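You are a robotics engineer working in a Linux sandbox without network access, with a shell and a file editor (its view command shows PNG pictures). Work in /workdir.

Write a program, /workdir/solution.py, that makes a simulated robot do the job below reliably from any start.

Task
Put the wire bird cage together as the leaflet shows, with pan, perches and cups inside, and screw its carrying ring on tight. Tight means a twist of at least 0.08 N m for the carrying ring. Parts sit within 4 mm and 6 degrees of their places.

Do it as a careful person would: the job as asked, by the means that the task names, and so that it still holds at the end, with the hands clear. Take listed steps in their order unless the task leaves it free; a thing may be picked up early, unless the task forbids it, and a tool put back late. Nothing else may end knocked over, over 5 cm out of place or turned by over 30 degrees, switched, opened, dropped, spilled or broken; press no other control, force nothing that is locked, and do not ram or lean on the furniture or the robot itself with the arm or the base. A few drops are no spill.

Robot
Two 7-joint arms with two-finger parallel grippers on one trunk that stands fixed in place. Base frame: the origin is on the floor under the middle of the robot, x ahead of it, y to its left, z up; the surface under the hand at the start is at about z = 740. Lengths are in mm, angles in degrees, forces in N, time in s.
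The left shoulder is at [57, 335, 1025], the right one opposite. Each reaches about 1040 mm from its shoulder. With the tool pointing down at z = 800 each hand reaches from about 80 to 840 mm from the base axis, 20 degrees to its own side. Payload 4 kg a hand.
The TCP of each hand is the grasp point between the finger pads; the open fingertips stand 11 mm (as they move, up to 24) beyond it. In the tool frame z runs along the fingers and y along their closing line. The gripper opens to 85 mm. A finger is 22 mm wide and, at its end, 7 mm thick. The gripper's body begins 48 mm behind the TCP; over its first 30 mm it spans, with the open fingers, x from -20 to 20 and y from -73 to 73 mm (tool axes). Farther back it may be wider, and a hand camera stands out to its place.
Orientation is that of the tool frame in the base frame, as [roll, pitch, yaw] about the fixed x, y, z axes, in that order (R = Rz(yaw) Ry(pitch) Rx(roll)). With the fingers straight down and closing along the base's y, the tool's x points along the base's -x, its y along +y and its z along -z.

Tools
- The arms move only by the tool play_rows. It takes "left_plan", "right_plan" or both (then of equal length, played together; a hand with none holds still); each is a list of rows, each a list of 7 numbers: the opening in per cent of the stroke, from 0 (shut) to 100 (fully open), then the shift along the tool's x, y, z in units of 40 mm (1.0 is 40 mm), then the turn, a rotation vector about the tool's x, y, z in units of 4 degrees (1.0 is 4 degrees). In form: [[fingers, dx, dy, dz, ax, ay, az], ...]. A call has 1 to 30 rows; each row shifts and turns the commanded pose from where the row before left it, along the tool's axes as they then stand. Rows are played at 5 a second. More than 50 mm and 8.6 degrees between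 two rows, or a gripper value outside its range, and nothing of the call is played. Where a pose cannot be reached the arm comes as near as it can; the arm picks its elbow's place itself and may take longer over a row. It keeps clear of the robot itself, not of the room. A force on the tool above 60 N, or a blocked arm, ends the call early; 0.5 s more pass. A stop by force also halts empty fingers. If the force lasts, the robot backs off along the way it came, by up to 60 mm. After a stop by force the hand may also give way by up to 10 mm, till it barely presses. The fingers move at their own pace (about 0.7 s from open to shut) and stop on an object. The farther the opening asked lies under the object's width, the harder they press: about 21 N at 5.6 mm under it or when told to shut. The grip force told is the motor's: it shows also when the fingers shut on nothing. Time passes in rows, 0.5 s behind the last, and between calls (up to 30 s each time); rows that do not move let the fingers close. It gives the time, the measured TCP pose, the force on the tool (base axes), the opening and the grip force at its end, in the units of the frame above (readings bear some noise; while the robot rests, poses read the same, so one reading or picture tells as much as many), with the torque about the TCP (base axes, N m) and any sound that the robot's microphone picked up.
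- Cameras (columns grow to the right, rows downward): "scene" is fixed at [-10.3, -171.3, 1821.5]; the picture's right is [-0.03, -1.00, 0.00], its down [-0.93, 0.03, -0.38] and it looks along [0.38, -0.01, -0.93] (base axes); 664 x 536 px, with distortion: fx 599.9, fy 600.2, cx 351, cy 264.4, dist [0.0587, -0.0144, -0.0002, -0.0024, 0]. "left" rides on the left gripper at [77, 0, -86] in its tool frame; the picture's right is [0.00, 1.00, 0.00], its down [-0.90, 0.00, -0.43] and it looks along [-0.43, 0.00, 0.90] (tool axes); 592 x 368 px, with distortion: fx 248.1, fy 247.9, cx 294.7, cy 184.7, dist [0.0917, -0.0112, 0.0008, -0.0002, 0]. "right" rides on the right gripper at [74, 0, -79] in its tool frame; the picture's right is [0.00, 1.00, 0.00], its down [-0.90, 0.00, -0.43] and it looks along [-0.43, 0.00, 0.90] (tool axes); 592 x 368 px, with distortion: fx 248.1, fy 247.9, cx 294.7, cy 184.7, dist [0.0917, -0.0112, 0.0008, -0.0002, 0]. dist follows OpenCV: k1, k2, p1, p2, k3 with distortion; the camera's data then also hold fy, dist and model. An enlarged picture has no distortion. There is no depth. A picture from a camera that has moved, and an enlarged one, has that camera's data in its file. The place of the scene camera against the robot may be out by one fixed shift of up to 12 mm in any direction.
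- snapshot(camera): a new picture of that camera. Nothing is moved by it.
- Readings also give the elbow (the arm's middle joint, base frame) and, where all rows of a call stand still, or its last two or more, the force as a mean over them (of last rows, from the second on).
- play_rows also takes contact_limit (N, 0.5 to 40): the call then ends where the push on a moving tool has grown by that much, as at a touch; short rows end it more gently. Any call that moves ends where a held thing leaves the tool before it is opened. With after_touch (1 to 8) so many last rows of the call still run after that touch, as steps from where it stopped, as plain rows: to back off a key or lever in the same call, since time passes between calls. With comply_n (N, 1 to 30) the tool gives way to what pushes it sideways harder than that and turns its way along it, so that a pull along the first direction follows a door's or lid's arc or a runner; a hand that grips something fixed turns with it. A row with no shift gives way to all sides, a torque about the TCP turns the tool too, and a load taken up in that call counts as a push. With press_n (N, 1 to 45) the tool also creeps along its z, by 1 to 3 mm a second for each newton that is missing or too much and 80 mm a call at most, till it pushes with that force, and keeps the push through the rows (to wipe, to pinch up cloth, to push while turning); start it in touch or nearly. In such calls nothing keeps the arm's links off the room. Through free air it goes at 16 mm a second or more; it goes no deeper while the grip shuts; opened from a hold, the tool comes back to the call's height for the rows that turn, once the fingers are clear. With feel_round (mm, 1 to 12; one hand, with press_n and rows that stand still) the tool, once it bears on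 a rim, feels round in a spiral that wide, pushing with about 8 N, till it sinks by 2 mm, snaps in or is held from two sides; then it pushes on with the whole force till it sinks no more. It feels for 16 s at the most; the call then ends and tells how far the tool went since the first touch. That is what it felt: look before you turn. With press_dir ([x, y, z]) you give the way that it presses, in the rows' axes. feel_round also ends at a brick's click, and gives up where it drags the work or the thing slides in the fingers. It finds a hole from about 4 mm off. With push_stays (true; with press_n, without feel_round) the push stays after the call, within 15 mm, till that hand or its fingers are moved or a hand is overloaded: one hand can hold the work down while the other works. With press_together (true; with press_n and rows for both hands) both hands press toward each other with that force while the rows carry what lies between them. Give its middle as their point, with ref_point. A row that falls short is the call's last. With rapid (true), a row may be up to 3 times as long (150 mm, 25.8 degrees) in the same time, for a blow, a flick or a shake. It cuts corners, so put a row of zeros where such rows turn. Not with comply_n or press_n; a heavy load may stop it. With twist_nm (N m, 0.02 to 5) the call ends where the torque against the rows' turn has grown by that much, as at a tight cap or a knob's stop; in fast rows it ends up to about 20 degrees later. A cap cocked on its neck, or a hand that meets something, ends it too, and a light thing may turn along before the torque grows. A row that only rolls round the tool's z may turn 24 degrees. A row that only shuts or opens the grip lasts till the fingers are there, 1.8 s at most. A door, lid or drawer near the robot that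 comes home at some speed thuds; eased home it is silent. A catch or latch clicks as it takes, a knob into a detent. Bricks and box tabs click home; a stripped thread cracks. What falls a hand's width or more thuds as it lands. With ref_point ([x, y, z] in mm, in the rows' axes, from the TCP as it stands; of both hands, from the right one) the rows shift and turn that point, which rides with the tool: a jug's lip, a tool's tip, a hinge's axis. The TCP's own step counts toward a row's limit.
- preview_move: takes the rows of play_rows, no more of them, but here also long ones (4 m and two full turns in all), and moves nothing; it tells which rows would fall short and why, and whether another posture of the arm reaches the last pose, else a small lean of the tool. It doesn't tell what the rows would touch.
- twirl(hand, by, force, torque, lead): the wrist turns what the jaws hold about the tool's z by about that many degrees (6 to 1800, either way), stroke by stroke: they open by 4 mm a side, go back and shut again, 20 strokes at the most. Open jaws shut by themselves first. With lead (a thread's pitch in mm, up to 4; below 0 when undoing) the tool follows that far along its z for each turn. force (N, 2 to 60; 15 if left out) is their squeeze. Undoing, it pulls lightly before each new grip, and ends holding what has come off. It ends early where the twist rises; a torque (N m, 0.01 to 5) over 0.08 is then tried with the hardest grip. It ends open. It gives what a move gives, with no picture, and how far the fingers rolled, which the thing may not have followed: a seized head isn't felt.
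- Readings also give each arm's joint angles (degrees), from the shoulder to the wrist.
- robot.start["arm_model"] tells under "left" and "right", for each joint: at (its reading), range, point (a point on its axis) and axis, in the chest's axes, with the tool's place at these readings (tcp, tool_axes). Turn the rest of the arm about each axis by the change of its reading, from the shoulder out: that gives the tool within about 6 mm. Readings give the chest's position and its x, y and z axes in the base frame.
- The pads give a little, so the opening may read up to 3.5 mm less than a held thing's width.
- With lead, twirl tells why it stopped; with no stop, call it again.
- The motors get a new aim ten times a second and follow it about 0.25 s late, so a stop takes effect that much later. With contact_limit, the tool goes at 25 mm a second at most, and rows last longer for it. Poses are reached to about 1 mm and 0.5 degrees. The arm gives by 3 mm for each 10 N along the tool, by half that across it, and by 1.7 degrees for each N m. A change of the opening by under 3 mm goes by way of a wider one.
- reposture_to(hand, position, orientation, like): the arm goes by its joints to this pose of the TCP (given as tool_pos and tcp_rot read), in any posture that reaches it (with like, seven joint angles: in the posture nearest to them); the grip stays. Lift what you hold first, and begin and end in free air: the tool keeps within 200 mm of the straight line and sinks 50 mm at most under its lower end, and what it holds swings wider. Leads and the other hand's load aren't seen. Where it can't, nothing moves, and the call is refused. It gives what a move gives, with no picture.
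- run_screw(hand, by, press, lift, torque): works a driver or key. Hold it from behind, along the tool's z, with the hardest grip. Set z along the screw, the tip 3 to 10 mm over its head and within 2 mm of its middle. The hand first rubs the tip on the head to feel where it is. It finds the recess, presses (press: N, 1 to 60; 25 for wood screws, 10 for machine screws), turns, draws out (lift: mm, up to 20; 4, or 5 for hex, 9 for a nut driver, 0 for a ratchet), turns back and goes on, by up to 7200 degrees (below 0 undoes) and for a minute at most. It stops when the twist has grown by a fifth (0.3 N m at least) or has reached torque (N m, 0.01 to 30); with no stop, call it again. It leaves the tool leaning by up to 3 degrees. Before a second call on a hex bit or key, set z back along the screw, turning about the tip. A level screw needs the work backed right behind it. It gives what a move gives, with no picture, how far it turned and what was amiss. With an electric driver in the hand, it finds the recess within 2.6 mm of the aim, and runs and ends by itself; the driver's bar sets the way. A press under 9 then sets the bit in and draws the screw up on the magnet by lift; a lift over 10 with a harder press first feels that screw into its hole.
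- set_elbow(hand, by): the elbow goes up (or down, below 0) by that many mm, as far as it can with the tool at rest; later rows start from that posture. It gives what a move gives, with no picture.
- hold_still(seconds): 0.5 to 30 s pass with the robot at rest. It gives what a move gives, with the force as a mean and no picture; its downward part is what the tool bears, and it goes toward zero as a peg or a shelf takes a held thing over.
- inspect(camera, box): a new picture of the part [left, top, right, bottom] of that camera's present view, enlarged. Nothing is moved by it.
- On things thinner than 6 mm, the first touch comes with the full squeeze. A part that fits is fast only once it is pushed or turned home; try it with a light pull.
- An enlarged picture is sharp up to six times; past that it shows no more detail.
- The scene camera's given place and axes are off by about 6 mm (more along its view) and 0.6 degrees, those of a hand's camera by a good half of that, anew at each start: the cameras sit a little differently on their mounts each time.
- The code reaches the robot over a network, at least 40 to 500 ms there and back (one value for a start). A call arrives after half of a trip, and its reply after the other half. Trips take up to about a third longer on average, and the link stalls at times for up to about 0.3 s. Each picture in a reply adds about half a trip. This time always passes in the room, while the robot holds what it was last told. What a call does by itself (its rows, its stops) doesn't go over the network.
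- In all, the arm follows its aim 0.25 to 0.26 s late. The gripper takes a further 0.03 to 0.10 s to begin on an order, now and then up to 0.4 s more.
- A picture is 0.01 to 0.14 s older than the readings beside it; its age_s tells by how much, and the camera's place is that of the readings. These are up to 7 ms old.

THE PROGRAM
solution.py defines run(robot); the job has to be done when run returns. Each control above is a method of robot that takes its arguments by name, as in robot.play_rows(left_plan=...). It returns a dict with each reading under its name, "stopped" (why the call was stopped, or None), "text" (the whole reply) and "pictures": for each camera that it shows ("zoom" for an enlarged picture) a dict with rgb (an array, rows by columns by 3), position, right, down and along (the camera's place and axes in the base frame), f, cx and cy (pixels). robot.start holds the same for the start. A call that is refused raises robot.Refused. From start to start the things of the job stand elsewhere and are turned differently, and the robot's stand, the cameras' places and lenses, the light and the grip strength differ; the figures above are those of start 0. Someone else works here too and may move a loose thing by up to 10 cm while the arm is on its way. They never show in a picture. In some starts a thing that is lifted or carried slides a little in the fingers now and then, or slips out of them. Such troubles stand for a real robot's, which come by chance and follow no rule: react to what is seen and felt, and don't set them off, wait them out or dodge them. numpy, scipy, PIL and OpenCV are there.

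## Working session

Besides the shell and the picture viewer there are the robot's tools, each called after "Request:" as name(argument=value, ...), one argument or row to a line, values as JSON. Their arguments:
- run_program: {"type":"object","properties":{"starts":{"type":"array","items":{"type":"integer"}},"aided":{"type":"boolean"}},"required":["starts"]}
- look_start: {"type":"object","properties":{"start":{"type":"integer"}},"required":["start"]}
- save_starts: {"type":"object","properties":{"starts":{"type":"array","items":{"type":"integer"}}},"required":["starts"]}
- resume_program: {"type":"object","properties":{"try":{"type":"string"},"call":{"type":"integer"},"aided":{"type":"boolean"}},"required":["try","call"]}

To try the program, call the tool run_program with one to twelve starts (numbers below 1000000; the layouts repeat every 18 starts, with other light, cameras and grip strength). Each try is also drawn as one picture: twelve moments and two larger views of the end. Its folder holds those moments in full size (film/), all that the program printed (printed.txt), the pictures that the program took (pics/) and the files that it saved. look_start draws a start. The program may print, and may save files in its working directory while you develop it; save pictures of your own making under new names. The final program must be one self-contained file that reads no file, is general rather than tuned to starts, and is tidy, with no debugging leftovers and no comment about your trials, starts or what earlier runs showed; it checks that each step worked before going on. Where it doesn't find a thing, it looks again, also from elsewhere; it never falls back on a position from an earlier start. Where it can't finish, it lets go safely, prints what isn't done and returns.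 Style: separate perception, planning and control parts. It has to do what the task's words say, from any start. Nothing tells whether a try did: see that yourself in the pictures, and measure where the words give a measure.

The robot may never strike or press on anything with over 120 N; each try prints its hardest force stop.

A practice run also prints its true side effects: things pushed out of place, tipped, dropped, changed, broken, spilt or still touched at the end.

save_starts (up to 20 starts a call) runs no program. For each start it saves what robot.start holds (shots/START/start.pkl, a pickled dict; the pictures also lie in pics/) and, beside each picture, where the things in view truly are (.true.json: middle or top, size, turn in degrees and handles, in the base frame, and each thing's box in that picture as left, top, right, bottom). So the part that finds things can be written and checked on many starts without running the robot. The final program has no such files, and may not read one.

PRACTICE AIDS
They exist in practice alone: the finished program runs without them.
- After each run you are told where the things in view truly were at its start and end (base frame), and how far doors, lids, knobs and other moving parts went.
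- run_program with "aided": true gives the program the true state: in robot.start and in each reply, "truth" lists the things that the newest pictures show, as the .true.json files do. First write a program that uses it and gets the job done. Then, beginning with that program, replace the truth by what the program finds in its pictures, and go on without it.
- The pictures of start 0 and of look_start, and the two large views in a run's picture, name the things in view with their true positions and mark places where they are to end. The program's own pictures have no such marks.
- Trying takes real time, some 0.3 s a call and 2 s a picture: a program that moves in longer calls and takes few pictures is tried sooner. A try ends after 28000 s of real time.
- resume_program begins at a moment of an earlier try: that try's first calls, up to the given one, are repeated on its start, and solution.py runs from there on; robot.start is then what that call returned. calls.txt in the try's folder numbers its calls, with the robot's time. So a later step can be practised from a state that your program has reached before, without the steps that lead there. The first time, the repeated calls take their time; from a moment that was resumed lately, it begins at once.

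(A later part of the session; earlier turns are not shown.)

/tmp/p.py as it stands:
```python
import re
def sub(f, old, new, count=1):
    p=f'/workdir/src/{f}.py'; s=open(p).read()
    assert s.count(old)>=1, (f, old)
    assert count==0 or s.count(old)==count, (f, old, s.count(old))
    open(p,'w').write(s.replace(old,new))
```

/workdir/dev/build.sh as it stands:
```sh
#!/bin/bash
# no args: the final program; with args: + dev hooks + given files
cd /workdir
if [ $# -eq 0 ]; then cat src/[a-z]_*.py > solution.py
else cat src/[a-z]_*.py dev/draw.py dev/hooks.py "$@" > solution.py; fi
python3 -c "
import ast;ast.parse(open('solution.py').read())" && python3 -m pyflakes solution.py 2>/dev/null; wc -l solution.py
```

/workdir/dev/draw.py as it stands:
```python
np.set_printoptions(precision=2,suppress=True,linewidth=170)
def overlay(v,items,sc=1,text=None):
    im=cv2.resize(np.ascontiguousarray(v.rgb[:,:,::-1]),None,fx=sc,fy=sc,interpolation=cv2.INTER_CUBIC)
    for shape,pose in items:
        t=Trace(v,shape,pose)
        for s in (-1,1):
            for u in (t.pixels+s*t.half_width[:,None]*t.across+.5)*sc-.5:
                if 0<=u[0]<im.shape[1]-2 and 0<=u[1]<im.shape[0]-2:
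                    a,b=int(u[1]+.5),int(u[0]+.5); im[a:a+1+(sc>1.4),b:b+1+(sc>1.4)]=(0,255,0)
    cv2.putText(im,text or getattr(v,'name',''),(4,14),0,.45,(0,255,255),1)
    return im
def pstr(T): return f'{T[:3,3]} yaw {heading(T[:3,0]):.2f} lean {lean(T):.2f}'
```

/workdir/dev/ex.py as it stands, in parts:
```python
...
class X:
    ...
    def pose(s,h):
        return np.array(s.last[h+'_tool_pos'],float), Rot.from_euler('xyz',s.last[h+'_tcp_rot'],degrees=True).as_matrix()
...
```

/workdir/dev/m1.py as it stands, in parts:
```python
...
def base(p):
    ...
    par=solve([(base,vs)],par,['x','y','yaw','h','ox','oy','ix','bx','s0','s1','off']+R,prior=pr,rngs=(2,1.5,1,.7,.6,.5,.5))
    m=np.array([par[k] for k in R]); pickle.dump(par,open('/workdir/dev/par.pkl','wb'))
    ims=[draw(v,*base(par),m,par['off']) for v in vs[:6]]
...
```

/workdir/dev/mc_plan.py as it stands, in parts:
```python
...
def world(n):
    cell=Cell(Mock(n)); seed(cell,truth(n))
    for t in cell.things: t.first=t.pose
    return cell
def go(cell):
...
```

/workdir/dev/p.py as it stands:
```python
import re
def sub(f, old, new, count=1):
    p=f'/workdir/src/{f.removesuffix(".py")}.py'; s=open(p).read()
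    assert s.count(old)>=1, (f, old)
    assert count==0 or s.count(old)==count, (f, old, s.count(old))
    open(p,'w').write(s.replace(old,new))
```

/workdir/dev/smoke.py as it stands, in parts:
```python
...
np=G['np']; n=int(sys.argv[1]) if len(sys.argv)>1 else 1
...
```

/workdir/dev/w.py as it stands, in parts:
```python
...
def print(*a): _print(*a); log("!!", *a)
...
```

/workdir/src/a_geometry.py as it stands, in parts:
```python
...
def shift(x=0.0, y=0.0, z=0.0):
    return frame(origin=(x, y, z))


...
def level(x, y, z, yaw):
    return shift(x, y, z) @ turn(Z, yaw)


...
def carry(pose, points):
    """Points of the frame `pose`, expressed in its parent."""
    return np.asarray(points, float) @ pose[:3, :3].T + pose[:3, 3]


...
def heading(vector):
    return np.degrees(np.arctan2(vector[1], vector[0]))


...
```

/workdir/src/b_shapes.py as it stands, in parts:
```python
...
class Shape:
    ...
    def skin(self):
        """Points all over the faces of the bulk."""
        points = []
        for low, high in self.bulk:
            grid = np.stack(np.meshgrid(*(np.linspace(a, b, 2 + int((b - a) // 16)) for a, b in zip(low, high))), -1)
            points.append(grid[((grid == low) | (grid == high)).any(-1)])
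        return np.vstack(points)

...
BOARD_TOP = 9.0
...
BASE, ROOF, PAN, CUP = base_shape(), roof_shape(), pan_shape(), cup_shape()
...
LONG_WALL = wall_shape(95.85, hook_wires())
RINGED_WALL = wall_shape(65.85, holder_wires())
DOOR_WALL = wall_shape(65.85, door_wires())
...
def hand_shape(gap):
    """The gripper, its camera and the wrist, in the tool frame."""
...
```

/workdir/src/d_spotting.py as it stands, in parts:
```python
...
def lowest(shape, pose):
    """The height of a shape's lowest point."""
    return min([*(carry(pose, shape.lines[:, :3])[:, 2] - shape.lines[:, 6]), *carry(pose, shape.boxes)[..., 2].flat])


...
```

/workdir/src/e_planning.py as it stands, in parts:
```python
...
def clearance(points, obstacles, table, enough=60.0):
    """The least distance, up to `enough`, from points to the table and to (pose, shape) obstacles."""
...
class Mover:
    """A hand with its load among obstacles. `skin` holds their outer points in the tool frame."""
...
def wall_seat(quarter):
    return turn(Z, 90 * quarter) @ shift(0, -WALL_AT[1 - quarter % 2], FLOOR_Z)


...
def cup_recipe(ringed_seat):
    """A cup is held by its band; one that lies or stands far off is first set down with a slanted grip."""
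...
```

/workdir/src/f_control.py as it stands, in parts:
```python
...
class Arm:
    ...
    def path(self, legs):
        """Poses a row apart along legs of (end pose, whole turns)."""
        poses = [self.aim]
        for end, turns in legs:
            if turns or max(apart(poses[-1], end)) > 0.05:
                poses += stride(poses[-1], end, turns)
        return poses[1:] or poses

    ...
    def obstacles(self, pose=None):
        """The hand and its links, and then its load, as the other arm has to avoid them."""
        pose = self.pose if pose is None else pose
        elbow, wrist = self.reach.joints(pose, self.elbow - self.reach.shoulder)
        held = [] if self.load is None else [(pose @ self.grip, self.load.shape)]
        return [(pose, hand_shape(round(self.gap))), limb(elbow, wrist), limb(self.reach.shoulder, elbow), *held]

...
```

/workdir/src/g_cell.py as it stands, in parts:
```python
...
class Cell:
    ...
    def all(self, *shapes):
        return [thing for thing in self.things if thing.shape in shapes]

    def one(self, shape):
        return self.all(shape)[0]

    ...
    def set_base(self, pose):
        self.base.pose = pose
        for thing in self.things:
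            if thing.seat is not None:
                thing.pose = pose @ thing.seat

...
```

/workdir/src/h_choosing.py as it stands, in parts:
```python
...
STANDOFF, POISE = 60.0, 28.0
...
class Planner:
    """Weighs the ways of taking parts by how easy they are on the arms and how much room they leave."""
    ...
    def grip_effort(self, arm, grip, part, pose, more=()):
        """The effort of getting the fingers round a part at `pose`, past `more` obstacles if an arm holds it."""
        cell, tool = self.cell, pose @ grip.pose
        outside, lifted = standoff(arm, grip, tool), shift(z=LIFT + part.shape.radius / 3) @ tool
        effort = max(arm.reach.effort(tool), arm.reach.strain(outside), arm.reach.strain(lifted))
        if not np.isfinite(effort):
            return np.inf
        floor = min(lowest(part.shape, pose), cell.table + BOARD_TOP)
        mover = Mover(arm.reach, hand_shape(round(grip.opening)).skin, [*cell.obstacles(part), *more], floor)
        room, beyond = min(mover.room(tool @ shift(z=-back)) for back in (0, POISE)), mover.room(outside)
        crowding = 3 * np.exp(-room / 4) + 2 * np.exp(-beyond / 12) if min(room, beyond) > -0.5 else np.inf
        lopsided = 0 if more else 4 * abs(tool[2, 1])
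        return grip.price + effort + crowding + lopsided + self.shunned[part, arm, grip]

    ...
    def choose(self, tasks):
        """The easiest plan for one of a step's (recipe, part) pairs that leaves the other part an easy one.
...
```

```bash
cd /workdir; grep -A40 "pan is not between" runs/044_start161/log.txt | grep -E "^(## plan|  fit)" | cut -c1-200 | tail -4; echo; awk '/## lower True/{c++} c>=1 && c<2' runs/044_start179/log.txt | awk '/## DONE/{print;exit} {print}' | cut -c1-215; grep -B12 -m1 "## lower True" runs/044_start179/log.txt | cut -c1-215
```

```text
  fit 41 PAN q=0.75 n=522 [ 444.36 -485.33  754.35] yaw 90.20 lean 0.86 moved [ 3.09  5.92  0.96 -0.66  0.56  8.89] ['v029_c77r', 'v030_c80r']
  fit 42 PAN q=0.50 n=474 [ 412.75 -457.09  734.67] yaw -0.17 lean 1.15 moved [ 3.22 -4.62 -9.67  0.85 -0.78 -1.34] ['v029_c77r', 'v030_c80r']
## plan pan right grip 1 cost 0.98 from [ 441.84 -484.26  750.18] yaw 90.10 lean 0.22 to [ 0.  0. 14.] yaw 0.00 lean 0.00
  fit 43 PAN q=0.96 n=182 [ 442.1  -483.7   751.58] yaw 90.18 lean 0.17 moved [ 0.56 -0.25  1.41 -0.19 -0.32  0.08] ['v031_c83r']

## lower True [-0.05 -0.18 -0.72  0.14 -0.03  0.07] [-1.8 -0.6  3.1]
105 162.0 play_rows {'right_plan': 1, 'comply_n': 30.0}  r [627.9, -182.7, 782.4] [-179.7, 1.6, 92.7] F[0.0, 0.5, 0.5] M[-0.13, -0.06, 0.0] gap 2.9 J[6, 55, -19, 73, 20, 56, 64]  right joints allow a turn about the 
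106 163.1 play_rows {'right_plan': 1}  r [627.7, -182.4, 782.3] [-179.6, 1.6, 92.7] F[-0.9, 0.7, 1.6] M[0.01, 0.02, 0.03] gap 7.9 J[6, 55, -19, 72, 20, 56, 64]  right joints allow a turn about the tool's z of: [290.
107 165.7 play_rows {'right_plan': 10, 'comply_n': 30.0}  r [628.0, -182.7, 956.4] [-179.7, 1.6, 92.7] F[-0.1, 0.0, -0.1] M[0.01, 0.0, -0.01] gap 7.9 J[6, 44, -22, 60, 17, 79, 68]  right joints allow a turn about th
108  inspect {'camera': 'right', 'box': [0, 0, 483, 300]}   
  fit 48 BASE q=0.95 n=600 [ 569.68 -164.89  741.51] yaw 92.25 lean 0.23 moved [-1.17 -1.68  0.48 -0.31  0.17 -0.03] ['v036_c108r']
  fit 49 PAN q=0.84 n=160 [ 566.15 -165.37  755.3 ] yaw -86.38 lean 1.08 moved [ 0.36 -3.49 -0.2  -0.69  1.05  1.37] ['v036_c108r']
## off_middle [-3.47 -0.49 -0.  ]
109 168.5 play_rows {'right_plan': 9, 'comply_n': 30.0}  r [627.4, -181.9, 810.5] [-179.6, 1.6, 92.7] F[0.6, -0.4, -0.2] M[0.01, -0.01, 0.01] gap 27.9 J[6, 53, -19, 72, 20, 60, 65]  right joints allow a turn about t
110 169.3 play_rows {'right_plan': 1, 'comply_n': 30.0}  r [628.2, -183.1, 810.9] [-179.7, 1.6, 92.7] F[-0.5, -0.3, 0.8] M[0.03, -0.04, 0.0] gap 27.9 J[6, 53, -19, 71, 20, 60, 65]  right joints allow a turn about th
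111 171.1 play_rows {'right_plan': 5, 'comply_n': 30.0, 'contact_limit': 4}  r [628.4, -183.2, 782.1] [-179.6, 1.6, 92.7] F[0.5, -0.1, 0.2] M[0.03, 0.03, 0.02] gap 27.9 J[6, 55, -19, 72, 20, 56, 64]  right joints al
112 172.7 play_rows {'right_plan': 1}  r [628.5, -183.2, 782.5] [-179.7, 1.6, 92.7] F[0.3, -0.7, 1.0] M[0.05, -0.03, 0.04] gap 3.1 J[6, 55, -19, 72, 20, 56, 64]  right joints allow a turn about the tool's z of: [290
113 173.5 play_rows {'right_plan': 1, 'comply_n': 30.0}  r [628.1, -183.4, 783.8] [-179.7, 1.7, 92.7] F[0.4, -0.4, -1.5] M[-0.02, -0.07, 0.0] gap 3.1 J[6, 55, -19, 72, 20, 57, 64]  right joints allow a turn about th
114 174.3 play_rows {'right_plan': 1, 'comply_n': 30.0}  r [631.0, -181.1, 786.0] [-179.7, 1.7, 92.8] F[0.3, 0.3, -1.3] M[-0.01, -0.07, 0.07] gap 3.4 J[6, 55, -19, 72, 20, 57, 64]  right joints allow a turn about th
115 175.2 play_rows {'right_plan': 1, 'comply_n': 30.0}  r [631.8, -183.1, 786.0] [-179.7, 1.6, 92.9] F[-1.6, 0.2, -1.5] M[-0.01, -0.02, 0.15] gap 3.4 J[6, 55, -19, 71, 20, 57, 65]  right joints allow a turn about t
116 176.0 play_rows {'right_plan': 1, 'comply_n': 30.0}  r [631.1, -182.2, 785.2] [-179.7, 1.7, 92.7] F[-0.5, 0.1, -1.8] M[-0.03, -0.07, 0.05] gap 3.4 J[6, 55, -19, 72, 20, 57, 64]  right joints allow a turn about t
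117 177.8 play_rows {'right_plan': 6, 'press_n': 4, 'press_dir': [0.02966624408511076, 0.005233659274924149, 0.9995461584001396]}  r [631.2, -182.0, 782.3] [-179.7, 1.6, 92.8] F[-3.1, -0.1, 4.8] M[0.01, 0.01, 0.07] 
118 178.6 play_rows {'right_plan': 1, 'comply_n': 30.0}  r [631.2, -182.0, 782.4] [-179.7, 1.6, 92.8] F[-0.1, 0.4, 1.9] M[0.05, -0.02, 0.1] gap 3.4 J[6, 55, -19, 72, 20, 57, 64]  right joints allow a turn about the 
119 180.0 play_rows {'right_plan': 1}  r [631.2, -181.8, 782.2] [-179.7, 1.5, 92.8] F[0.4, -0.3, 2.4] M[0.04, 0.01, -0.02] gap 7.9 J[6, 55, -19, 72, 20, 57, 64]  right joints allow a turn about the tool's z of: [290
120 182.6 play_rows {'right_plan': 10, 'comply_n': 30.0}  r [631.2, -181.9, 957.1] [-179.7, 1.6, 92.8] F[-0.5, 0.4, 0.3] M[-0.01, -0.01, 0.01] gap 7.9 J[6, 45, -21, 59, 16, 80, 68]  right joints allow a turn about t
121  inspect {'camera': 'right', 'box': [0, 0, 484, 301]}   
  fit 50 BASE q=0.96 n=598 [ 569.66 -164.89  741.61] yaw 92.19 lean 0.29 moved [ 0.    0.01  0.1  -0.05  0.   -0.05] ['v037_c121r']
  fit 51 PAN q=0.89 n=159 [ 569.23 -162.6   755.3 ] yaw -87.42 lean 0.82 moved [-2.29 -0.28 -0.3  -0.56  0.85  0.39] ['v037_c121r']
## off_middle [-0.36  2.28 -0.  ]
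122 185.4 play_rows {'right_plan': 9, 'comply_n': 30.0}  r [631.4, -182.2, 809.9] [-179.7, 1.6, 92.8] F[0.3, -0.5, -0.1] M[-0.01, -0.01, 0.0] gap 28.0 J[6, 53, -19, 70, 19, 60, 65]  right joints allow a turn about t
123 187.1 play_rows {'right_plan': 5, 'comply_n': 30.0, 'contact_limit': 4}  r [631.1, -181.2, 782.3] [-179.7, 1.6, 92.8] F[0.2, -0.3, -0.7] M[-0.03, -0.01, -0.01] gap 28.0 J[6, 55, -18, 72, 20, 57, 64]  right joint
124 188.3 play_rows {'right_plan': 1}  r [631.2, -181.3, 782.7] [-179.7, 1.6, 92.9] F[0.4, 0.0, 0.4] M[0.08, -0.02, 0.01] gap 3.2 J[6, 55, -18, 72, 20, 57, 64]  right joints allow a turn about the tool's z of: [290.
125 189.1 play_rows {'right_plan': 1, 'comply_n': 30.0}  r [631.0, -181.6, 785.4] [-179.8, 1.7, 92.8] F[0.2, -0.1, -1.9] M[-0.01, -0.05, 0.03] gap 2.8 J[6, 55, -18, 72, 20, 57, 64]  right joints allow a turn about t
126 189.9 play_rows {'right_plan': 1, 'comply_n': 30.0}  r [631.5, -184.7, 784.4] [-179.8, 1.7, 92.8] F[0.0, -0.4, -0.7] M[-0.05, -0.08, -0.02] gap 2.8 J[6, 55, -18, 72, 20, 57, 65]  right joints allow a turn about 
127 191.8 play_rows {'right_plan': 6, 'press_n': 4, 'press_dir': [0.029666244085110757, 0.003489115040326467, 0.9995537704586573]}  r [632.3, -184.9, 782.5] [-179.8, 1.6, 92.8] F[-1.2, -0.5, 4.2] M[-0.03, -0.03, 0.0
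128 192.6 play_rows {'right_plan': 1, 'comply_n': 30.0}  r [632.2, -184.5, 782.5] [-179.8, 1.6, 92.8] F[0.6, -0.6, 2.0] M[0.14, 0.0, -0.02] gap 2.8 J[6, 55, -18, 72, 20, 57, 65]  right joints allow a turn about the 
129 193.9 play_rows {'right_plan': 1}  r [631.8, -183.3, 782.3] [-179.7, 1.6, 92.8] F[0.4, 1.5, 1.8] M[0.08, 0.05, 0.02] gap 7.9 J[6, 55, -19, 72, 20, 57, 65]  right joints allow a turn about the tool's z of: [290.0
130 196.6 play_rows {'right_plan': 10, 'comply_n': 30.0}  r [632.2, -184.3, 957.5] [-179.8, 1.6, 92.8] F[-0.2, 0.2, 0.7] M[0.01, 0.04, 0.01] gap 7.9 J[6, 45, -21, 59, 16, 80, 69]  right joints allow a turn about the
>> check cpu 37
131  inspect {'camera': 'right', 'box': [0, 0, 478, 297]}   
  fit 52 BASE q=0.95 n=600 [ 569.95 -164.71  741.6 ] yaw 92.19 lean 0.31 moved [ 0.17 -0.29 -0.   -0.03 -0.03  0.  ] ['v038_c131r']
  fit 53 PAN q=0.87 n=161 [ 570.68 -166.95  755.95] yaw -85.57 lean 1.31 moved [ 2.28  0.72  0.34 -1.3   0.9   2.24] ['v038_c131r']
## DONE call 131 t 196.6 real 239
96  inspect {'camera': 'left', 'box': [242, 123, 341, 184]}   
97  inspect {'camera': 'left', 'box': [197, 183, 296, 244]}   
98  preview_move {'left_plan': 9}   every row is in reach
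99 156.2 play_rows {'left_plan': 9}  l [621.3, 6.2, 923.7] [179.3, 29.4, 71.3] F[-0.2, 0.6, -0.7] M[0.03, 0.04, 0.0] gap 85.2 J[13, 52, -7, 55, -25, 74, -82]  left joints allow a turn about the tool's z of: [290.0, 
100  inspect {'camera': 'left', 'box': [188, 142, 287, 204]}   
101  inspect {'camera': 'left', 'box': [236, 195, 335, 256]}   
  fit 46 PAN q=0.97 n=631 [ 569.69 -161.86  768.49] yaw -86.87 lean 0.44 moved [-1.06  0.38 -0.81 -0.29 -0.14  0.66] ['v032_c96l', 'v033_c97l', 'v034_c100l', 'v035_c101l']
  fit 47 BASE q=0.96 n=1799 [ 567.95 -163.79  741.03] yaw 92.28 lean 0.12 moved [-0.21  0.54 -0.51  0.19 -0.09 -0.07] ['v032_c96l', 'v033_c97l', 'v034_c100l', 'v035_c101l']
102 158.3 play_rows {'right_plan': 1, 'comply_n': 30.0}  r [627.5, -182.9, 796.0] [-179.7, 1.5, 92.6] F[-0.8, 0.0, -0.7] M[-0.04, -0.05, -0.01] gap 2.9 J[6, 54, -19, 72, 20, 58, 64]  right joints allow a turn about 
>> lower cpu 36
103 159.4 play_rows {'right_plan': 2, 'comply_n': 30.0, 'contact_limit': 3}  r [627.5, -183.2, 782.9] [-179.6, 1.6, 92.7] F[1.0, 0.0, -1.7] M[-0.05, -0.04, -0.03] gap 2.9 J[6, 55, -19, 73, 20, 56, 64]  right joints 
104 161.2 play_rows {'right_plan': 6, 'press_n': 4, 'press_dir': [0.02792163872356888, 0.006978538409572136, 0.9995857552469706]}  r [627.9, -182.7, 782.4] [-179.7, 1.6, 92.7] F[-1.8, -0.6, 3.1] M[-0.07, -0.01, 0.02
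## lower True [-0.05 -0.18 -0.72  0.14 -0.03  0.07] [-1.8 -0.6  3.1]
```

```bash
cd /workdir; cat > dev/q6.py <<'PYEOF'
from mc_plan import *
for n in range(18):
    t0=time.time(); print(n,' '.join(go(world(n))))
cell=world(17); cell.base.first=shift(-45,8)@cell.base.pose; cell.set_base(cell.base.first); print('17moved',' '.join(go(cell)))
PYEOF
export OMP_NUM_THREADS=1 OPENBLAS_NUM_THREADS=1; cd dev; time python3 q6.py > /tmp/before.txt; cd ..
python3 - <<'PYEOF'
import sys; sys.path.insert(0,'/workdir/dev')
from p import sub
sub('h_choosing','''        floor = min(lowest(part.shape, pose), cell.table + BOARD_TOP)
        mover = Mover(arm.reach, hand_shape(round(grip.opening)).skin, [*cell.obstacles(part), *more], floor)
        room, beyond = min(mover.room(tool @ shift(z=-back)) for back in (0, POISE)), mover.room(outside)
''','''        hand, floor = hand_shape(round(grip.opening)), min(lowest(part.shape, pose), cell.table + BOARD_TOP)
        mover = Mover(arm.reach, hand.skin, [*cell.obstacles(part), *more], floor)
        room, beyond = min(mover.room(tool @ shift(z=-back)) for back in (0, POISE)), mover.room(outside)
        if part is not cell.base:
            # The edge of a post fits between the points of the hand's skin.
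            room = min(room, clearance(carry(cell.base.pose, BASE.skin), [(tool, hand)], -np.inf))
''')
PYEOF
python3 dev/lint.py; cd dev; time python3 q6.py > /tmp/after.txt; diff /tmp/before.txt /tmp/after.txt
```

```text
2316 lines; 0 long; 0 triple blanks
real	0m42.873s
user	0m42.683s
sys	0m0.096s

real	0m38.596s
user	0m38.551s
sys	0m0.036s
```

```bash
cd /workdir/dev; tail -1 /tmp/after.txt; cat > q7.py <<'PYEOF'
from mc_plan import *
np.set_printoptions(precision=1,suppress=True,linewidth=200)
cell=world(17); cell.set_base(level(523.96,-155.75,741.84,93.2)); cell.table=741.5
for w,q in zip(cell.all(DOOR_WALL,RINGED_WALL,LONG_WALL),(3,1,0,2)): w.seat=wall_seat(q)
cell.one(PAN).seat=shift(z=14); cell.set_base(cell.base.pose)
cup=min(cell.all(CUP),key=lambda c:c.pose[0,3]); cup.pose=level(403.43,-249.17,741.98,-7.88)
r=cup_recipe(wall_seat(1)); pl=Planner(cell); g=r.grips[0]; hand=hand_shape(56)
for s in r.stances:
    tool=cup.pose@s@g.pose
    print(round(heading(tool[:3,0])), np.array([clearance(carry(tool,hand.skin),cell.obstacles(cup),-1e9), clearance(carry(cell.base.pose,BASE.skin),[(tool,hand)],-1e9), pl.grip_effort(cell.arms[1],g,cup,cup.pose@s)]))
p=pl.choose([(r,cup)]); print(p.cost,p.seat is None)
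PYEOF
python3 q7.py
```

```text
17moved panR0.9 lonL0.8 lonL2.1 dooR0.8 rinL0.8 perR1.5 perR4.2 cupR0.2 cupR*1.4 rooR0.1 carR0.1
172 [ -5.  -10.2   inf]
-173 [-4.5 -7.2  inf]
-158 [-0.5 -1.8  inf]
-143 [-5.7 -3.6  inf]
-128 [-3.  -4.4  inf]
-113 [-4.5 -9.2  inf]
-98 [-4.  -7.3  inf]
-83 [-2.  -2.2  inf]
-68 [-4.9 -4.9  inf]
-53 [-3.1 -7.6  inf]
-38 [-0.8 -4.9  inf]
-23 [-3.  -6.3  inf]
-8 [-4.6 -6.2  inf]
7 [-2.6 -4.9  inf]
22 [-4.9 -4.9  inf]
37 [-5.7 -4.9  inf]
52 [-3.  -4.4  inf]
67 [-4.5 -9.2  inf]
82 [-4.  -7.3  inf]
97 [-2.  -2.2  inf]
112 [-2.6 -4.3  inf]
127 [-3.1 -7.6  inf]
142 [ 1.4 -0.8  inf]
157 [-4.3 -5.8  inf]
1.3755355974466188 True
```

```bash
cd /workdir; cp -r src dev/src_045; dev/build.sh; for n in 1 2 11; do python3 dev/smoke.py $n; done; grep -n "open(\|say(\|log(\|import " solution.py; cat > dev/verify.py <<'PYEOF'
# reads "truly, at the end" lines (stdin or files) and measures each part against the base
import re, sys, numpy as np
def measure(line):
    T=[(m[1].strip(),np.array(eval(m[2])),float(m[3])) for m in re.finditer(r'[:;] ([a-z ]+) middle (\[.*?\]), turned (\S+) deg',line)]
    _,b,a=next(t for t in T if t[0]=='cage base'); c,s=np.cos(np.radians(a)),np.sin(np.radians(a)); R=np.array([[c,s,0],[-s,c,0],[0,0,1]])
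    P={'tin pan':([(0,0,-55)],180,0),'cage roof':([(0,0,112)],180,0),'long cage wall':([(0,66.3,6),(0,-66.3,6)],180,0),'ringed cage wall':([(80.4,0,6),(-80.4,0,6)],180,90),
       'cage door wall':([(100,0,6),(-100,0,6)],180,90),'wooden perch':([(40,0,28),(-40,0,28)],180,0),'blue feed cup':([(x,y,37) for x in(77.3,-77.3) for y in (30,-30)],0,0),'carrying ring':([(0,0,171)],0,0)}
    out=[]
    for n,p,y in T:
        if n in P:
            pl,per,off=P[n]; out.append((n,min(np.linalg.norm(R@(p-b)-q) for q in pl),abs((y-a-off+90)%180-90) if per else 0))
    return out
for f in sys.argv[1:]:
    for line in open(f):
        if line.startswith('truly, at the end'):
            o=measure(line); w=max(o,key=lambda t:t[1]); print(f,len(o),'parts; worst',w[0],round(w[1],1),'mm',max(t[2] for t in o),'deg')
PYEOF
ls runs/044_start179 | head -20
```

```text
2316 solution.py
smoke ended 358 calls 519 s
smoke ended 353 calls 483 s
smoke ended 396 calls 584 s
1:import contextlib
2:import itertools
3:from collections import Counter
4:from dataclasses import dataclass, field
5:from functools import cached_property, lru_cache
7:import cv2
8:import numpy as np
9:from scipy.sparse.csgraph import dijkstra
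10:from scipy.spatial.transform import Rotation
calls.txt
film
film.png
fits
log.txt
pics
printed.txt
solution.py
views
```

Request:
run_program(
  starts=[184,185,186,187,188,189,190,191,192,193,194,195],
)

```text
start 184: the program ran to its end; ended at 782 s after 439 calls; force stops 0; side effects: none; picture: runs/045_start184/film.png
truly, at the start (base frame, mm): cage base middle [543.0, -194.0, 818.0], turned -175.0 degrees; tin pan middle [330.0, -371.0, 758.0], turned 91.0 degrees; cage roof middle [632.0, -503.0, 791.0], turned 169.0 degrees; long cage wall middle [609.0, 117.0, 819.0], turned -99.0 degrees; long cage wall middle [540.0, 127.0, 819.0], turned -99.0 degrees; ringed cage wall middle [463.0, 139.0, 817.0], turned -99.0 degrees; cage door wall middle [368.0, 153.0, 819.0], turned -99.0 degrees; wooden perch middle [382.0, 43.0, 764.0], turned -99.0 degrees; blue feed cup middle [289.0, -601.0, 757.0], turned 91.0 degrees; wooden perch middle [376.0, 0.0, 764.0], turned -99.0 degrees; blue feed cup middle [601.0, -697.0, 756.0], turned -79.0 degrees; carrying ring middle [388.0, -723.0, 765.0], turned 158.0 degrees; parts board middle [472.0, 102.0, 755.0], turned -99.0 degrees; parts board middle [475.0, -470.0, 744.0], turned -90.0 degrees; leaflet middle [817.0, -132.0, 873.0], turned -91.0 degrees
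truly, at the end (base frame, mm): cage base middle [543.0, -194.0, 818.0], turned -175.0 degrees; tin pan middle [543.0, -193.0, 763.0], turned 6.0 degrees; cage roof middle [543.0, -194.0, 930.0], turned -175.0 degrees; long cage wall middle [537.0, -128.0, 824.0], turned -175.0 degrees; long cage wall middle [550.0, -260.0, 824.0], turned 5.0 degrees; ringed cage wall middle [463.0, -202.0, 824.0], turned -85.0 degrees; cage door wall middle [643.0, -185.0, 824.0], turned 95.0 degrees; wooden perch middle [583.0, -190.0, 846.0], turned -174.0 degrees; blue feed cup middle [464.0, -172.0, 855.0], turned -3.0 degrees; wooden perch middle [503.0, -198.0, 846.0], turned -174.0 degrees; blue feed cup middle [469.0, -232.0, 855.0], turned -38.0 degrees; carrying ring middle [543.0, -194.0, 989.0], turned -70.0 degrees; parts board middle [475.0, -470.0, 744.0], turned -90.0 degrees

start 185: the program ran to its end; ended at 753 s after 436 calls; force stops 0; side effects: none; picture: runs/045_start185/film.png
truly, at the start (base frame, mm): cage base middle [579.0, -27.0, 818.0], turned 179.0 degrees; tin pan middle [419.0, -378.0, 758.0], turned -86.0 degrees; cage roof middle [592.0, -376.0, 791.0], turned -86.0 degrees; long cage wall middle [652.0, 283.0, 819.0], turned -87.0 degrees; long cage wall middle [582.0, 280.0, 819.0], turned -87.0 degrees; ringed cage wall middle [504.0, 276.0, 817.0], turned -87.0 degrees; cage door wall middle [408.0, 271.0, 819.0], turned -87.0 degrees; wooden perch middle [444.0, 165.0, 764.0], turned -87.0 degrees; blue feed cup middle [518.0, -616.0, 756.0], turned -161.0 degrees; wooden perch middle [446.0, 122.0, 764.0], turned -87.0 degrees; blue feed cup middle [699.0, -592.0, 756.0], turned 70.0 degrees; carrying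 ring middle [545.0, -548.0, 774.0], turned -105.0 degrees; parts board middle [520.0, 241.0, 755.0], turned -87.0 degrees
truly, at the end (base frame, mm): cage base middle [579.0, -27.0, 818.0], turned 179.0 degrees; tin pan middle [579.0, -26.0, 763.0], turned 179.0 degrees; cage roof middle [579.0, -27.0, 930.0], turned -2.0 degrees; long cage wall middle [577.0, -93.0, 824.0], turned -1.0 degrees; long cage wall middle [580.0, 39.0, 824.0], turned 179.0 degrees; ringed cage wall middle [499.0, -25.0, 824.0], turned -91.0 degrees; cage door wall middle [679.0, -29.0, 824.0], turned 89.0 degrees; wooden perch middle [539.0, -25.0, 846.0], turned 179.0 degrees; blue feed cup middle [503.0, 5.0, 855.0], turned -74.0 degrees; wooden perch middle [619.0, -27.0, 846.0], turned 179.0 degrees; blue feed cup middle [501.0, -55.0, 855.0], turned 133.0 degrees; carrying ring middle [579.0, -27.0, 989.0], turned -61.0 degrees; parts board middle [519.0, -406.0, 744.0], turned -86.0 degrees
Setback: the roof has slipped out of the fingers.

start 186: the program ran to its end; ended at 733 s after 465 calls; force stops 0; side effects: none; picture: runs/045_start186/film.png
truly, at the start (base frame, mm): cage base middle [349.0, -173.0, 818.0], turned -105.0 degrees; tin pan middle [327.0, -435.0, 758.0], turned -90.0 degrees; cage roof middle [500.0, -445.0, 791.0], turned -90.0 degrees; long cage wall middle [553.0, 155.0, 819.0], turned -91.0 degrees; long cage wall middle [483.0, 156.0, 819.0], turned -91.0 degrees; ringed cage wall middle [405.0, 158.0, 817.0], turned -91.0 degrees; cage door wall middle [309.0, 160.0, 819.0], turned -91.0 degrees; wooden perch middle [336.0, 53.0, 764.0], turned -91.0 degrees; blue feed cup middle [528.0, -719.0, 756.0], turned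 165.0 degrees; wooden perch middle [335.0, 10.0, 764.0], turned -91.0 degrees; blue feed cup middle [339.0, -567.0, 765.0], turned -153.0 degrees; carrying ring middle [374.0, -673.0, 765.0], turned 14.0 degrees; parts board middle [418.0, 123.0, 755.0], turned -91.0 degrees; parts board middle [425.0, -470.0, 744.0], turned -90.0 degrees; leaflet middle [774.0, -126.0, 873.0], turned -78.0 degrees
truly, at the end (base frame, mm): cage base middle [350.0, -173.0, 818.0], turned -105.0 degrees; tin pan middle [350.0, -173.0, 763.0], turned 75.0 degrees; cage roof middle [350.0, -173.0, 930.0], turned -105.0 degrees; long cage wall middle [286.0, -157.0, 824.0], turned -105.0 degrees; long cage wall middle [414.0, -190.0, 824.0], turned 75.0 degrees; ringed cage wall middle [329.0, -251.0, 824.0], turned -15.0 degrees; cage door wall middle [375.0, -77.0, 824.0], turned 165.0 degrees; wooden perch middle [360.0, -135.0, 846.0], turned -104.0 degrees; blue feed cup middle [359.0, -256.0, 855.0], turned -135.0 degrees; wooden perch middle [340.0, -212.0, 846.0], turned -104.0 degrees; blue feed cup middle [301.0, -241.0, 855.0], turned -103.0 degrees; carrying ring middle [350.0, -173.0, 989.0], turned -60.0 degrees; parts board middle [425.0, -470.0, 744.0], turned -90.0 degrees
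Setback: the pan has slipped out of the fingers.
Setback: the carrying ring has slipped out of the fingers.

start 187: the program ran to its end; ended at 746 s after 439 calls; force stops 0; side effects: none; picture: runs/045_start187/film.png
truly, at the start (base frame, mm): cage base middle [380.0, -169.0, 818.0], turned -163.0 degrees; tin pan middle [351.0, -429.0, 758.0], turned -90.0 degrees; cage roof middle [524.0, -440.0, 791.0], turned -90.0 degrees; long cage wall middle [576.0, 152.0, 819.0], turned -95.0 degrees; long cage wall middle [506.0, 158.0, 819.0], turned -95.0 degrees; ringed cage wall middle [428.0, 165.0, 817.0], turned -95.0 degrees; cage door wall middle [333.0, 173.0, 819.0], turned -95.0 degrees; wooden perch middle [354.0, 64.0, 764.0], turned -95.0 degrees; blue feed cup middle [380.0, -574.0, 765.0], turned -91.0 degrees; wooden perch middle [350.0, 21.0, 764.0], turned -95.0 degrees; carrying ring middle [435.0, -647.0, 756.0], turned 28.0 degrees; parts board middle [440.0, 129.0, 755.0], turned -95.0 degrees; leaflet middle [769.0, -205.0, 873.0], turned -89.0 degrees; parts board middle [449.0, -464.0, 744.0], turned -90.0 degrees
truly, at the end (base frame, mm): cage base middle [378.0, -167.0, 818.0], turned -163.0 degrees; tin pan middle [378.0, -168.0, 763.0], turned 17.0 degrees; cage roof middle [378.0, -168.0, 930.0], turned 17.0 degrees; long cage wall middle [358.0, -104.0, 824.0], turned -163.0 degrees; long cage wall middle [398.0, -230.0, 824.0], turned 17.0 degrees; ringed cage wall middle [302.0, -191.0, 824.0], turned -73.0 degrees; cage door wall middle [474.0, -138.0, 824.0], turned 107.0 degrees; wooden perch middle [416.0, -155.0, 846.0], turned -163.0 degrees; blue feed cup middle [314.0, -219.0, 855.0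], turned -35.0 degrees; wooden perch middle [340.0, -178.0, 846.0], turned -163.0 degrees; blue feed cup middle [296.0, -162.0, 855.0], turned -154.0 degrees; carrying ring middle [378.0, -168.0, 989.0], turned 122.0 degrees; parts board middle [449.0, -464.0, 744.0], turned -90.0 degrees

start 188: the program ran to its end; ended at 811 s after 458 calls; force stops 0; side effects: none; picture: runs/045_start188/film.png
truly, at the start (base frame, mm): cage base middle [463.0, -165.0, 818.0], turned 169.0 degrees; tin pan middle [346.0, -440.0, 758.0], turned -93.0 degrees; cage roof middle [518.0, -460.0, 791.0], turned -93.0 degrees; long cage wall middle [551.0, 177.0, 819.0], turned -82.0 degrees; long cage wall middle [481.0, 168.0, 819.0], turned -82.0 degrees; ringed cage wall middle [404.0, 158.0, 817.0], turned -82.0 degrees; cage door wall middle [309.0, 145.0, 819.0], turned -82.0 degrees; wooden perch middle [353.0, 43.0, 764.0], turned -82.0 degrees; blue feed cup middle [245.0, -566.0, 756.0], turned -23.0 degrees; wooden perch middle [358.0, 0.0, 764.0], turned -82.0 degrees; blue feed cup middle [387.0, -648.0, 756.0], turned 55.0 degrees; carrying ring middle [436.0, -706.0, 765.0], turned 39.0 degrees; parts board middle [423.0, 125.0, 755.0], turned -82.0 degrees; leaflet middle [770.0, -184.0, 873.0], turned -95.0 degrees; parts board middle [442.0, -481.0, 744.0], turned -93.0 degrees
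truly, at the end (base frame, mm): cage base middle [464.0, -165.0, 818.0], turned 169.0 degrees; tin pan middle [465.0, -165.0, 763.0], turned -10.0 degrees; cage roof middle [464.0, -165.0, 930.0], turned -11.0 degrees; long cage wall middle [452.0, -230.0, 824.0], turned -11.0 degrees; long cage wall middle [477.0, -100.0, 824.0], turned 169.0 degrees; ringed cage wall middle [385.0, -150.0, 824.0], turned -101.0 degrees; cage door wall middle [562.0, -184.0, 824.0], turned 79.0 degrees; wooden perch middle [504.0, -172.0, 846.0], turned 169.0 degrees; blue feed cup middle [394.0, -120.0, 855.0], turned -55.0 degrees; wooden perch middle [425.0, -157.0, 846.0], turned 169.0 degrees; blue feed cup middle [383.0, -181.0, 855.0], turned -35.0 degrees; carrying ring middle [464.0, -165.0, 989.0], turned -69.0 degrees; parts board middle [442.0, -481.0, 744.0], turned -93.0 degrees

start 189: the program ran to its end; ended at 786 s after 473 calls; force stops 0; side effects: none; picture: runs/045_start189/film.png
truly, at the start (base frame, mm): cage base middle [540.0, -184.0, 818.0], turned 83.0 degrees; tin pan middle [379.0, -446.0, 758.0], turned -91.0 degrees; cage roof middle [552.0, -459.0, 791.0], turned -91.0 degrees; long cage wall middle [623.0, 141.0, 819.0], turned -95.0 degrees; long cage wall middle [553.0, 146.0, 819.0], turned -95.0 degrees; ringed cage wall middle [475.0, 153.0, 817.0], turned -95.0 degrees; cage door wall middle [380.0, 160.0, 819.0], turned -95.0 degrees; wooden perch middle [401.0, 51.0, 764.0], turned -95.0 degrees; blue feed cup middle [282.0, -580.0, 757.0], turned -123.0 degrees; wooden perch middle [398.0, 8.0, 764.0], turned -95.0 degrees; blue feed cup middle [348.0, -680.0, 756.0], turned 152.0 degrees; carrying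 ring middle [535.0, -624.0, 774.0], turned -177.0 degrees; parts board middle [487.0, 117.0, 755.0], turned -95.0 degrees; parts board middle [476.0, -483.0, 744.0], turned -91.0 degrees; leaflet middle [825.0, -177.0, 873.0], turned -90.0 degrees
truly, at the end (base frame, mm): cage base middle [540.0, -184.0, 818.0], turned 83.0 degrees; tin pan middle [542.0, -184.0, 763.0], turned -97.0 degrees; cage roof middle [540.0, -184.0, 930.0], turned -98.0 degrees; long cage wall middle [475.0, -175.0, 824.0], turned -97.0 degrees; long cage wall middle [606.0, -192.0, 824.0], turned 83.0 degrees; ringed cage wall middle [551.0, -104.0, 824.0], turned 173.0 degrees; cage door wall middle [528.0, -283.0, 824.0], turned -7.0 degrees; wooden perch middle [545.0, -144.0, 846.0], turned -97.0 degrees; blue feed cup middle [580.0, -111.0, 855.0], turned 19.0 degrees; wooden perch middle [535.0, -223.0, 846.0], turned -97.0 degrees; blue feed cup middle [520.0, -103.0, 855.0], turned -119.0 degrees; carrying ring middle [540.0, -184.0, 989.0], turned -67.0 degrees; parts board middle [476.0, -482.0, 744.0], turned -91.0 degrees
Setback: the cup is not where it was.

start 190: the program ran to its end; ended at 610 s after 410 calls; force stops 0; side effects: none; picture: runs/045_start190/film.png
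truly, at the start (base frame, mm): cage base middle [383.0, -172.0, 818.0], turned 101.0 degrees; tin pan middle [327.0, -435.0, 758.0], turned -90.0 degrees; cage roof middle [500.0, -445.0, 791.0], turned -90.0 degrees; long cage wall middle [562.0, 186.0, 819.0], turned -86.0 degrees; long cage wall middle [492.0, 181.0, 819.0], turned -86.0 degrees; ringed cage wall middle [415.0, 176.0, 817.0], turned -86.0 degrees; cage door wall middle [319.0, 169.0, 819.0], turned -86.0 degrees; wooden perch middle [357.0, 64.0, 764.0], turned -86.0 degrees; blue feed cup middle [535.0, -667.0, 756.0], turned 1.0 degrees; wooden perch middle [360.0, 21.0, 764.0], turned -86.0 degrees; blue feed cup middle [296.0, -601.0, 765.0], turned 61.0 degrees; carrying ring middle [348.0, -691.0, 765.0], turned -48.0 degrees; parts board middle [431.0, 142.0, 755.0], turned -86.0 degrees; leaflet middle [762.0, -196.0, 873.0], turned -100.0 degrees
truly, at the end (base frame, mm): cage base middle [382.0, -170.0, 818.0], turned 101.0 degrees; tin pan middle [383.0, -171.0, 763.0], turned -79.0 degrees; cage roof middle [383.0, -170.0, 930.0], turned -79.0 degrees; long cage wall middle [318.0, -183.0, 824.0], turned -79.0 degrees; long cage wall middle [447.0, -158.0, 824.0], turned 101.0 degrees; ringed cage wall middle [367.0, -92.0, 824.0], turned -169.0 degrees; cage door wall middle [401.0, -269.0, 824.0], turned 11.0 degrees; wooden perch middle [375.0, -131.0, 846.0], turned -79.0 degrees; blue feed cup middle [397.0, -90.0, 855.0], turned 68.0 degrees; wooden perch middle [390.0, -210.0, 846.0], turned -79.0 degrees; blue feed cup middle [338.0, -100.0, 855.0], turned 147.0 degrees; carrying ring middle [383.0, -170.0, 989.0], turned 116.0 degrees; parts board middle [425.0, -470.0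, 744.0], turned -90.0 degrees

start 191: the program ran to its end; ended at 806 s after 463 calls; force stops 0; side effects: none; picture: runs/045_start191/film.png
truly, at the start (base frame, mm): cage base middle [481.0, -165.0, 818.0], turned 32.0 degrees; tin pan middle [439.0, -465.0, 758.0], turned -84.0 degrees; cage roof middle [612.0, -457.0, 791.0], turned -84.0 degrees; long cage wall middle [660.0, 167.0, 819.0], turned -90.0 degrees; long cage wall middle [590.0, 166.0, 819.0], turned -90.0 degrees; ringed cage wall middle [512.0, 166.0, 817.0], turned -90.0 degrees; cage door wall middle [416.0, 165.0, 819.0], turned -90.0 degrees; wooden perch middle [447.0, 58.0, 764.0], turned -90.0 degrees; blue feed cup middle [659.0, -605.0, 765.0], turned -141.0 degrees; wooden perch middle [447.0, 15.0, 764.0], turned -90.0 degrees; blue feed cup middle [446.0, -642.0, 765.0], turned -160.0 degrees; carrying ring middle [384.0, -700.0, 748.0], turned -171.0 degrees; parts board middle [527.0, 131.0, 755.0], turned -90.0 degrees; leaflet middle [869.0, -170.0, 873.0], turned -98.0 degrees; parts board middle [540.0, -489.0, 744.0], turned -84.0 degrees
truly, at the end (base frame, mm): cage base middle [481.0, -164.0, 818.0], turned 32.0 degrees; tin pan middle [480.0, -163.0, 763.0], turned -148.0 degrees; cage roof middle [481.0, -164.0, 930.0], turned 31.0 degrees; long cage wall middle [516.0, -220.0, 824.0], turned 32.0 degrees; long cage wall middle [446.0, -108.0, 824.0], turned -148.0 degrees; ringed cage wall middle [413.0, -206.0, 824.0], turned -58.0 degrees; cage door wall middle [566.0, -112.0, 824.0], turned 122.0 degrees; wooden perch middle [448.0, -186.0, 846.0], turned -148.0 degrees; blue feed cup middle [400.0, -179.0, 855.0], turned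 -57.0 degrees; wooden perch middle [515.0, -143.0, 846.0], turned -148.0 degrees; blue feed cup middle [432.0, -230.0, 855.0], turned -113.0 degrees; carrying ring middle [481.0, -164.0, 989.0], turned -74.0 degrees; parts board middle [540.0, -489.0, 744.0], turned -84.0 degrees

start 192: the program ran to its end; ended at 705 s after 441 calls; force stops 0; side effects: none; picture: runs/045_start192/film.png
truly, at the start (base frame, mm): cage base middle [404.0, -102.0, 818.0], turned -170.0 degrees; tin pan middle [392.0, -346.0, 758.0], turned -94.0 degrees; cage roof middle [564.0, -368.0, 791.0], turned -94.0 degrees; long cage wall middle [604.0, 206.0, 819.0], turned -93.0 degrees; long cage wall middle [534.0, 210.0, 819.0], turned -93.0 degrees; ringed cage wall middle [456.0, 215.0, 817.0], turned -93.0 degrees; cage door wall middle [361.0, 220.0, 819.0], turned -93.0 degrees; wooden perch middle [385.0, 112.0, 764.0], turned -93.0 degrees; blue feed cup middle [372.0, -513.0, 765.0], turned -8.0 degrees; wooden perch middle [382.0, 69.0, 764.0], turned -93.0 degrees; blue feed cup middle [603.0, -657.0, 756.0], turned -29.0 degrees; carrying ring middle [503.0, -654.0, 765.0], turned -136.0 degrees; parts board middle [469.0, 179.0, 755.0], turned -93.0 degrees
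truly, at the end (base frame, mm): cage base middle [404.0, -102.0, 818.0], turned -170.0 degrees; tin pan middle [404.0, -102.0, 763.0], turned 10.0 degrees; cage roof middle [404.0, -101.0, 930.0], turned 10.0 degrees; long cage wall middle [416.0, -167.0, 824.0], turned 10.0 degrees; long cage wall middle [392.0, -36.0, 824.0], turned -170.0 degrees; ringed cage wall middle [325.0, -116.0, 824.0], turned -80.0 degrees; cage door wall middle [503.0, -85.0, 824.0], turned 100.0 degrees; wooden perch middle [443.0, -95.0, 846.0], turned -170.0 degrees; blue feed cup middle [334.0, -145.0, 855.0], turned 56.0 degrees; wooden perch middle [364.0, -108.0, 846.0], turned -170.0 degrees; blue feed cup middle [323.0, -85.0, 855.0], turned 53.0 degrees; carrying ring middle [404.0, -101.0, 989.0], turned -50.0 degrees; parts board middle [488.0, -387.0, 744.0], turned -94.0 degrees
Setback: the roof has slipped out of the fingers.

start 193: the program ran to its end; ended at 762 s after 463 calls; force stops 0; side effects: none; picture: runs/045_start193/film.png
truly, at the start (base frame, mm): cage base middle [376.0, -190.0, 818.0], turned -179.0 degrees; tin pan middle [294.0, -395.0, 758.0], turned 86.0 degrees; cage roof middle [488.0, -447.0, 791.0], turned -94.0 degrees; long cage wall middle [577.0, 149.0, 819.0], turned -92.0 degrees; long cage wall middle [507.0, 151.0, 819.0], turned -92.0 degrees; ringed cage wall middle [429.0, 153.0, 817.0], turned -92.0 degrees; cage door wall middle [334.0, 156.0, 819.0], turned -92.0 degrees; wooden perch middle [361.0, 48.0, 764.0], turned -92.0 degrees; blue feed cup middle [416.0, -637.0, 757.0], turned 153.0 degrees; wooden perch middle [360.0, 5.0, 764.0], turned -92.0 degrees; blue feed cup middle [655.0, -675.0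, 756.0], turned -173.0 degrees; carrying ring middle [292.0, -521.0, 774.0], turned 76.0 degrees; parts board middle [443.0, 118.0, 755.0], turned -92.0 degrees; leaflet middle [759.0, -192.0, 873.0], turned -91.0 degrees
truly, at the end (base frame, mm): cage base middle [376.0, -191.0, 818.0], turned -179.0 degrees; tin pan middle [375.0, -192.0, 763.0], turned -179.0 degrees; cage roof middle [376.0, -191.0, 930.0], turned 0.0 degrees; long cage wall middle [376.0, -125.0, 824.0], turned -179.0 degrees; long cage wall middle [377.0, -257.0, 824.0], turned 1.0 degrees; ringed cage wall middle [296.0, -193.0, 824.0], turned -89.0 degrees; cage door wall middle [476.0, -189.0, 824.0], turned 91.0 degrees; wooden perch middle [416.0, -190.0, 846.0], turned -179.0 degrees; blue feed cup middle [300.0, -223.0, 855.0], turned -179.0 degrees; wooden perch middle [336.0, -191.0, 846.0], turned -179.0 degrees; blue feed cup middle [298.0, -162.0, 855.0], turned -109.0 degrees; carrying ring middle [376.0, -191.0, 989.0], turned 121.0 degrees; parts board middle [411.0, -467.0, 744.0], turned -94.0 degrees
Setback: the cup is not where it was.

start 194: the program ran to its end; ended at 722 s after 438 calls; force stops 0; side effects: none; picture: runs/045_start194/film.png
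truly, at the start (base frame, mm): cage base middle [369.0, -164.0, 818.0], turned -23.0 degrees; tin pan middle [322.0, -435.0, 758.0], turned -87.0 degrees; cage roof middle [495.0, -436.0, 791.0], turned -87.0 degrees; long cage wall middle [568.0, 154.0, 819.0], turned -91.0 degrees; long cage wall middle [498.0, 155.0, 819.0], turned -91.0 degrees; ringed cage wall middle [420.0, 156.0, 817.0], turned -91.0 degrees; cage door wall middle [324.0, 158.0, 819.0], turned -91.0 degrees; wooden perch middle [352.0, 51.0, 764.0], turned -91.0 degrees; blue feed cup middle [314.0, -700.0, 756.0], turned -143.0 degrees; wooden perch middle [351.0, 8.0, 764.0], turned -91.0 degrees; blue feed cup middle [569.0, -736.0, 756.0], turned 10.0 degrees; carrying ring middle [559.0, -637.0, 765.0], turned -159.0 degrees; parts board middle [434.0, 121.0, 755.0], turned -91.0 degrees; leaflet middle [757.0, -166.0, 873.0], turned -87.0 degrees; parts board middle [422.0, -465.0, 744.0], turned -87.0 degrees
truly, at the end (base frame, mm): cage base middle [370.0, -165.0, 818.0], turned -23.0 degrees; tin pan middle [368.0, -163.0, 763.0], turned -23.0 degrees; cage roof middle [370.0, -165.0, 930.0], turned -24.0 degrees; long cage wall middle [397.0, -104.0, 824.0], turned 157.0 degrees; long cage wall middle [345.0, -226.0, 824.0], turned -23.0 degrees; ringed cage wall middle [297.0, -133.0, 824.0], turned -113.0 degrees; cage door wall middle [462.0, -204.0, 824.0], turned 67.0 degrees; wooden perch middle [408.0, -180.0, 846.0], turned 157.0 degrees; blue feed cup middle [311.0, -107.0, 855.0], turned -44.0 degrees; wooden perch middle [334.0, -150.0, 846.0], turned -23.0 degrees; blue feed cup middle [288.0, -163.0, 855.0], turned 79.0 degrees; carrying ring middle [370.0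, -165.0, 989.0], turned 112.0 degrees; parts board middle [422.0, -465.0, 744.0], turned -87.0 degrees

start 195: the program ran to its end; ended at 696 s after 436 calls; force stops 0; side effects: none; picture: runs/045_start195/film.png
truly, at the start (base frame, mm): cage base middle [443.0, -68.0, 818.0], turned -84.0 degrees; tin pan middle [298.0, -383.0, 758.0], turned -80.0 degrees; cage roof middle [570.0, -447.0, 791.0], turned 153.0 degrees; long cage wall middle [558.0, 271.0, 819.0], turned -91.0 degrees; long cage wall middle [488.0, 272.0, 819.0], turned -91.0 degrees; ringed cage wall middle [410.0, 273.0, 817.0], turned -91.0 degrees; cage door wall middle [314.0, 274.0, 819.0], turned -91.0 degrees; wooden perch middle [343.0, 167.0, 764.0], turned -91.0 degrees; blue feed cup middle [326.0, -619.0, 756.0], turned 80.0 degrees; wooden perch middle [343.0, 124.0, 764.0], turned -91.0 degrees; blue feed cup middle [292.0, -112.0, 756.0], turned 82.0 degrees; carrying ring middle [504.0, -612.0, 765.0], turned -123.0 degrees; parts board middle [424.0, 238.0, 755.0], turned -91.0 degrees; leaflet middle [728.0, -42.0, 873.0], turned -96.0 degrees; parts board middle [425.0, -370.0, 744.0], turned -90.0 degrees
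truly, at the end (base frame, mm): cage base middle [445.0, -69.0, 818.0], turned -84.0 degrees; tin pan middle [444.0, -69.0, 763.0], turned -84.0 degrees; cage roof middle [445.0, -69.0, 930.0], turned -85.0 degrees; long cage wall middle [379.0, -75.0, 824.0], turned -84.0 degrees; long cage wall middle [510.0, -62.0, 824.0], turned 96.0 degrees; ringed cage wall middle [453.0, -149.0, 824.0], turned 6.0 degrees; cage door wall middle [435.0, 30.0, 824.0], turned -174.0 degrees; wooden perch middle [442.0, -29.0, 846.0], turned -84.0 degrees; blue feed cup middle [482.0, -144.0, 855.0], turned 140.0 degrees; wooden perch middle [450.0, -109.0, 846.0], turned -84.0 degrees; blue feed cup middle [422.0, -149.0, 855.0], turned 130.0 degrees; carrying ring middle [445.0, -69.0, 989.0], turned -54.0 degrees; parts board middle [425.0, -370.0, 744.0], turned -90.0 degrees
Setback: the roof has slipped out of the fingers.
```

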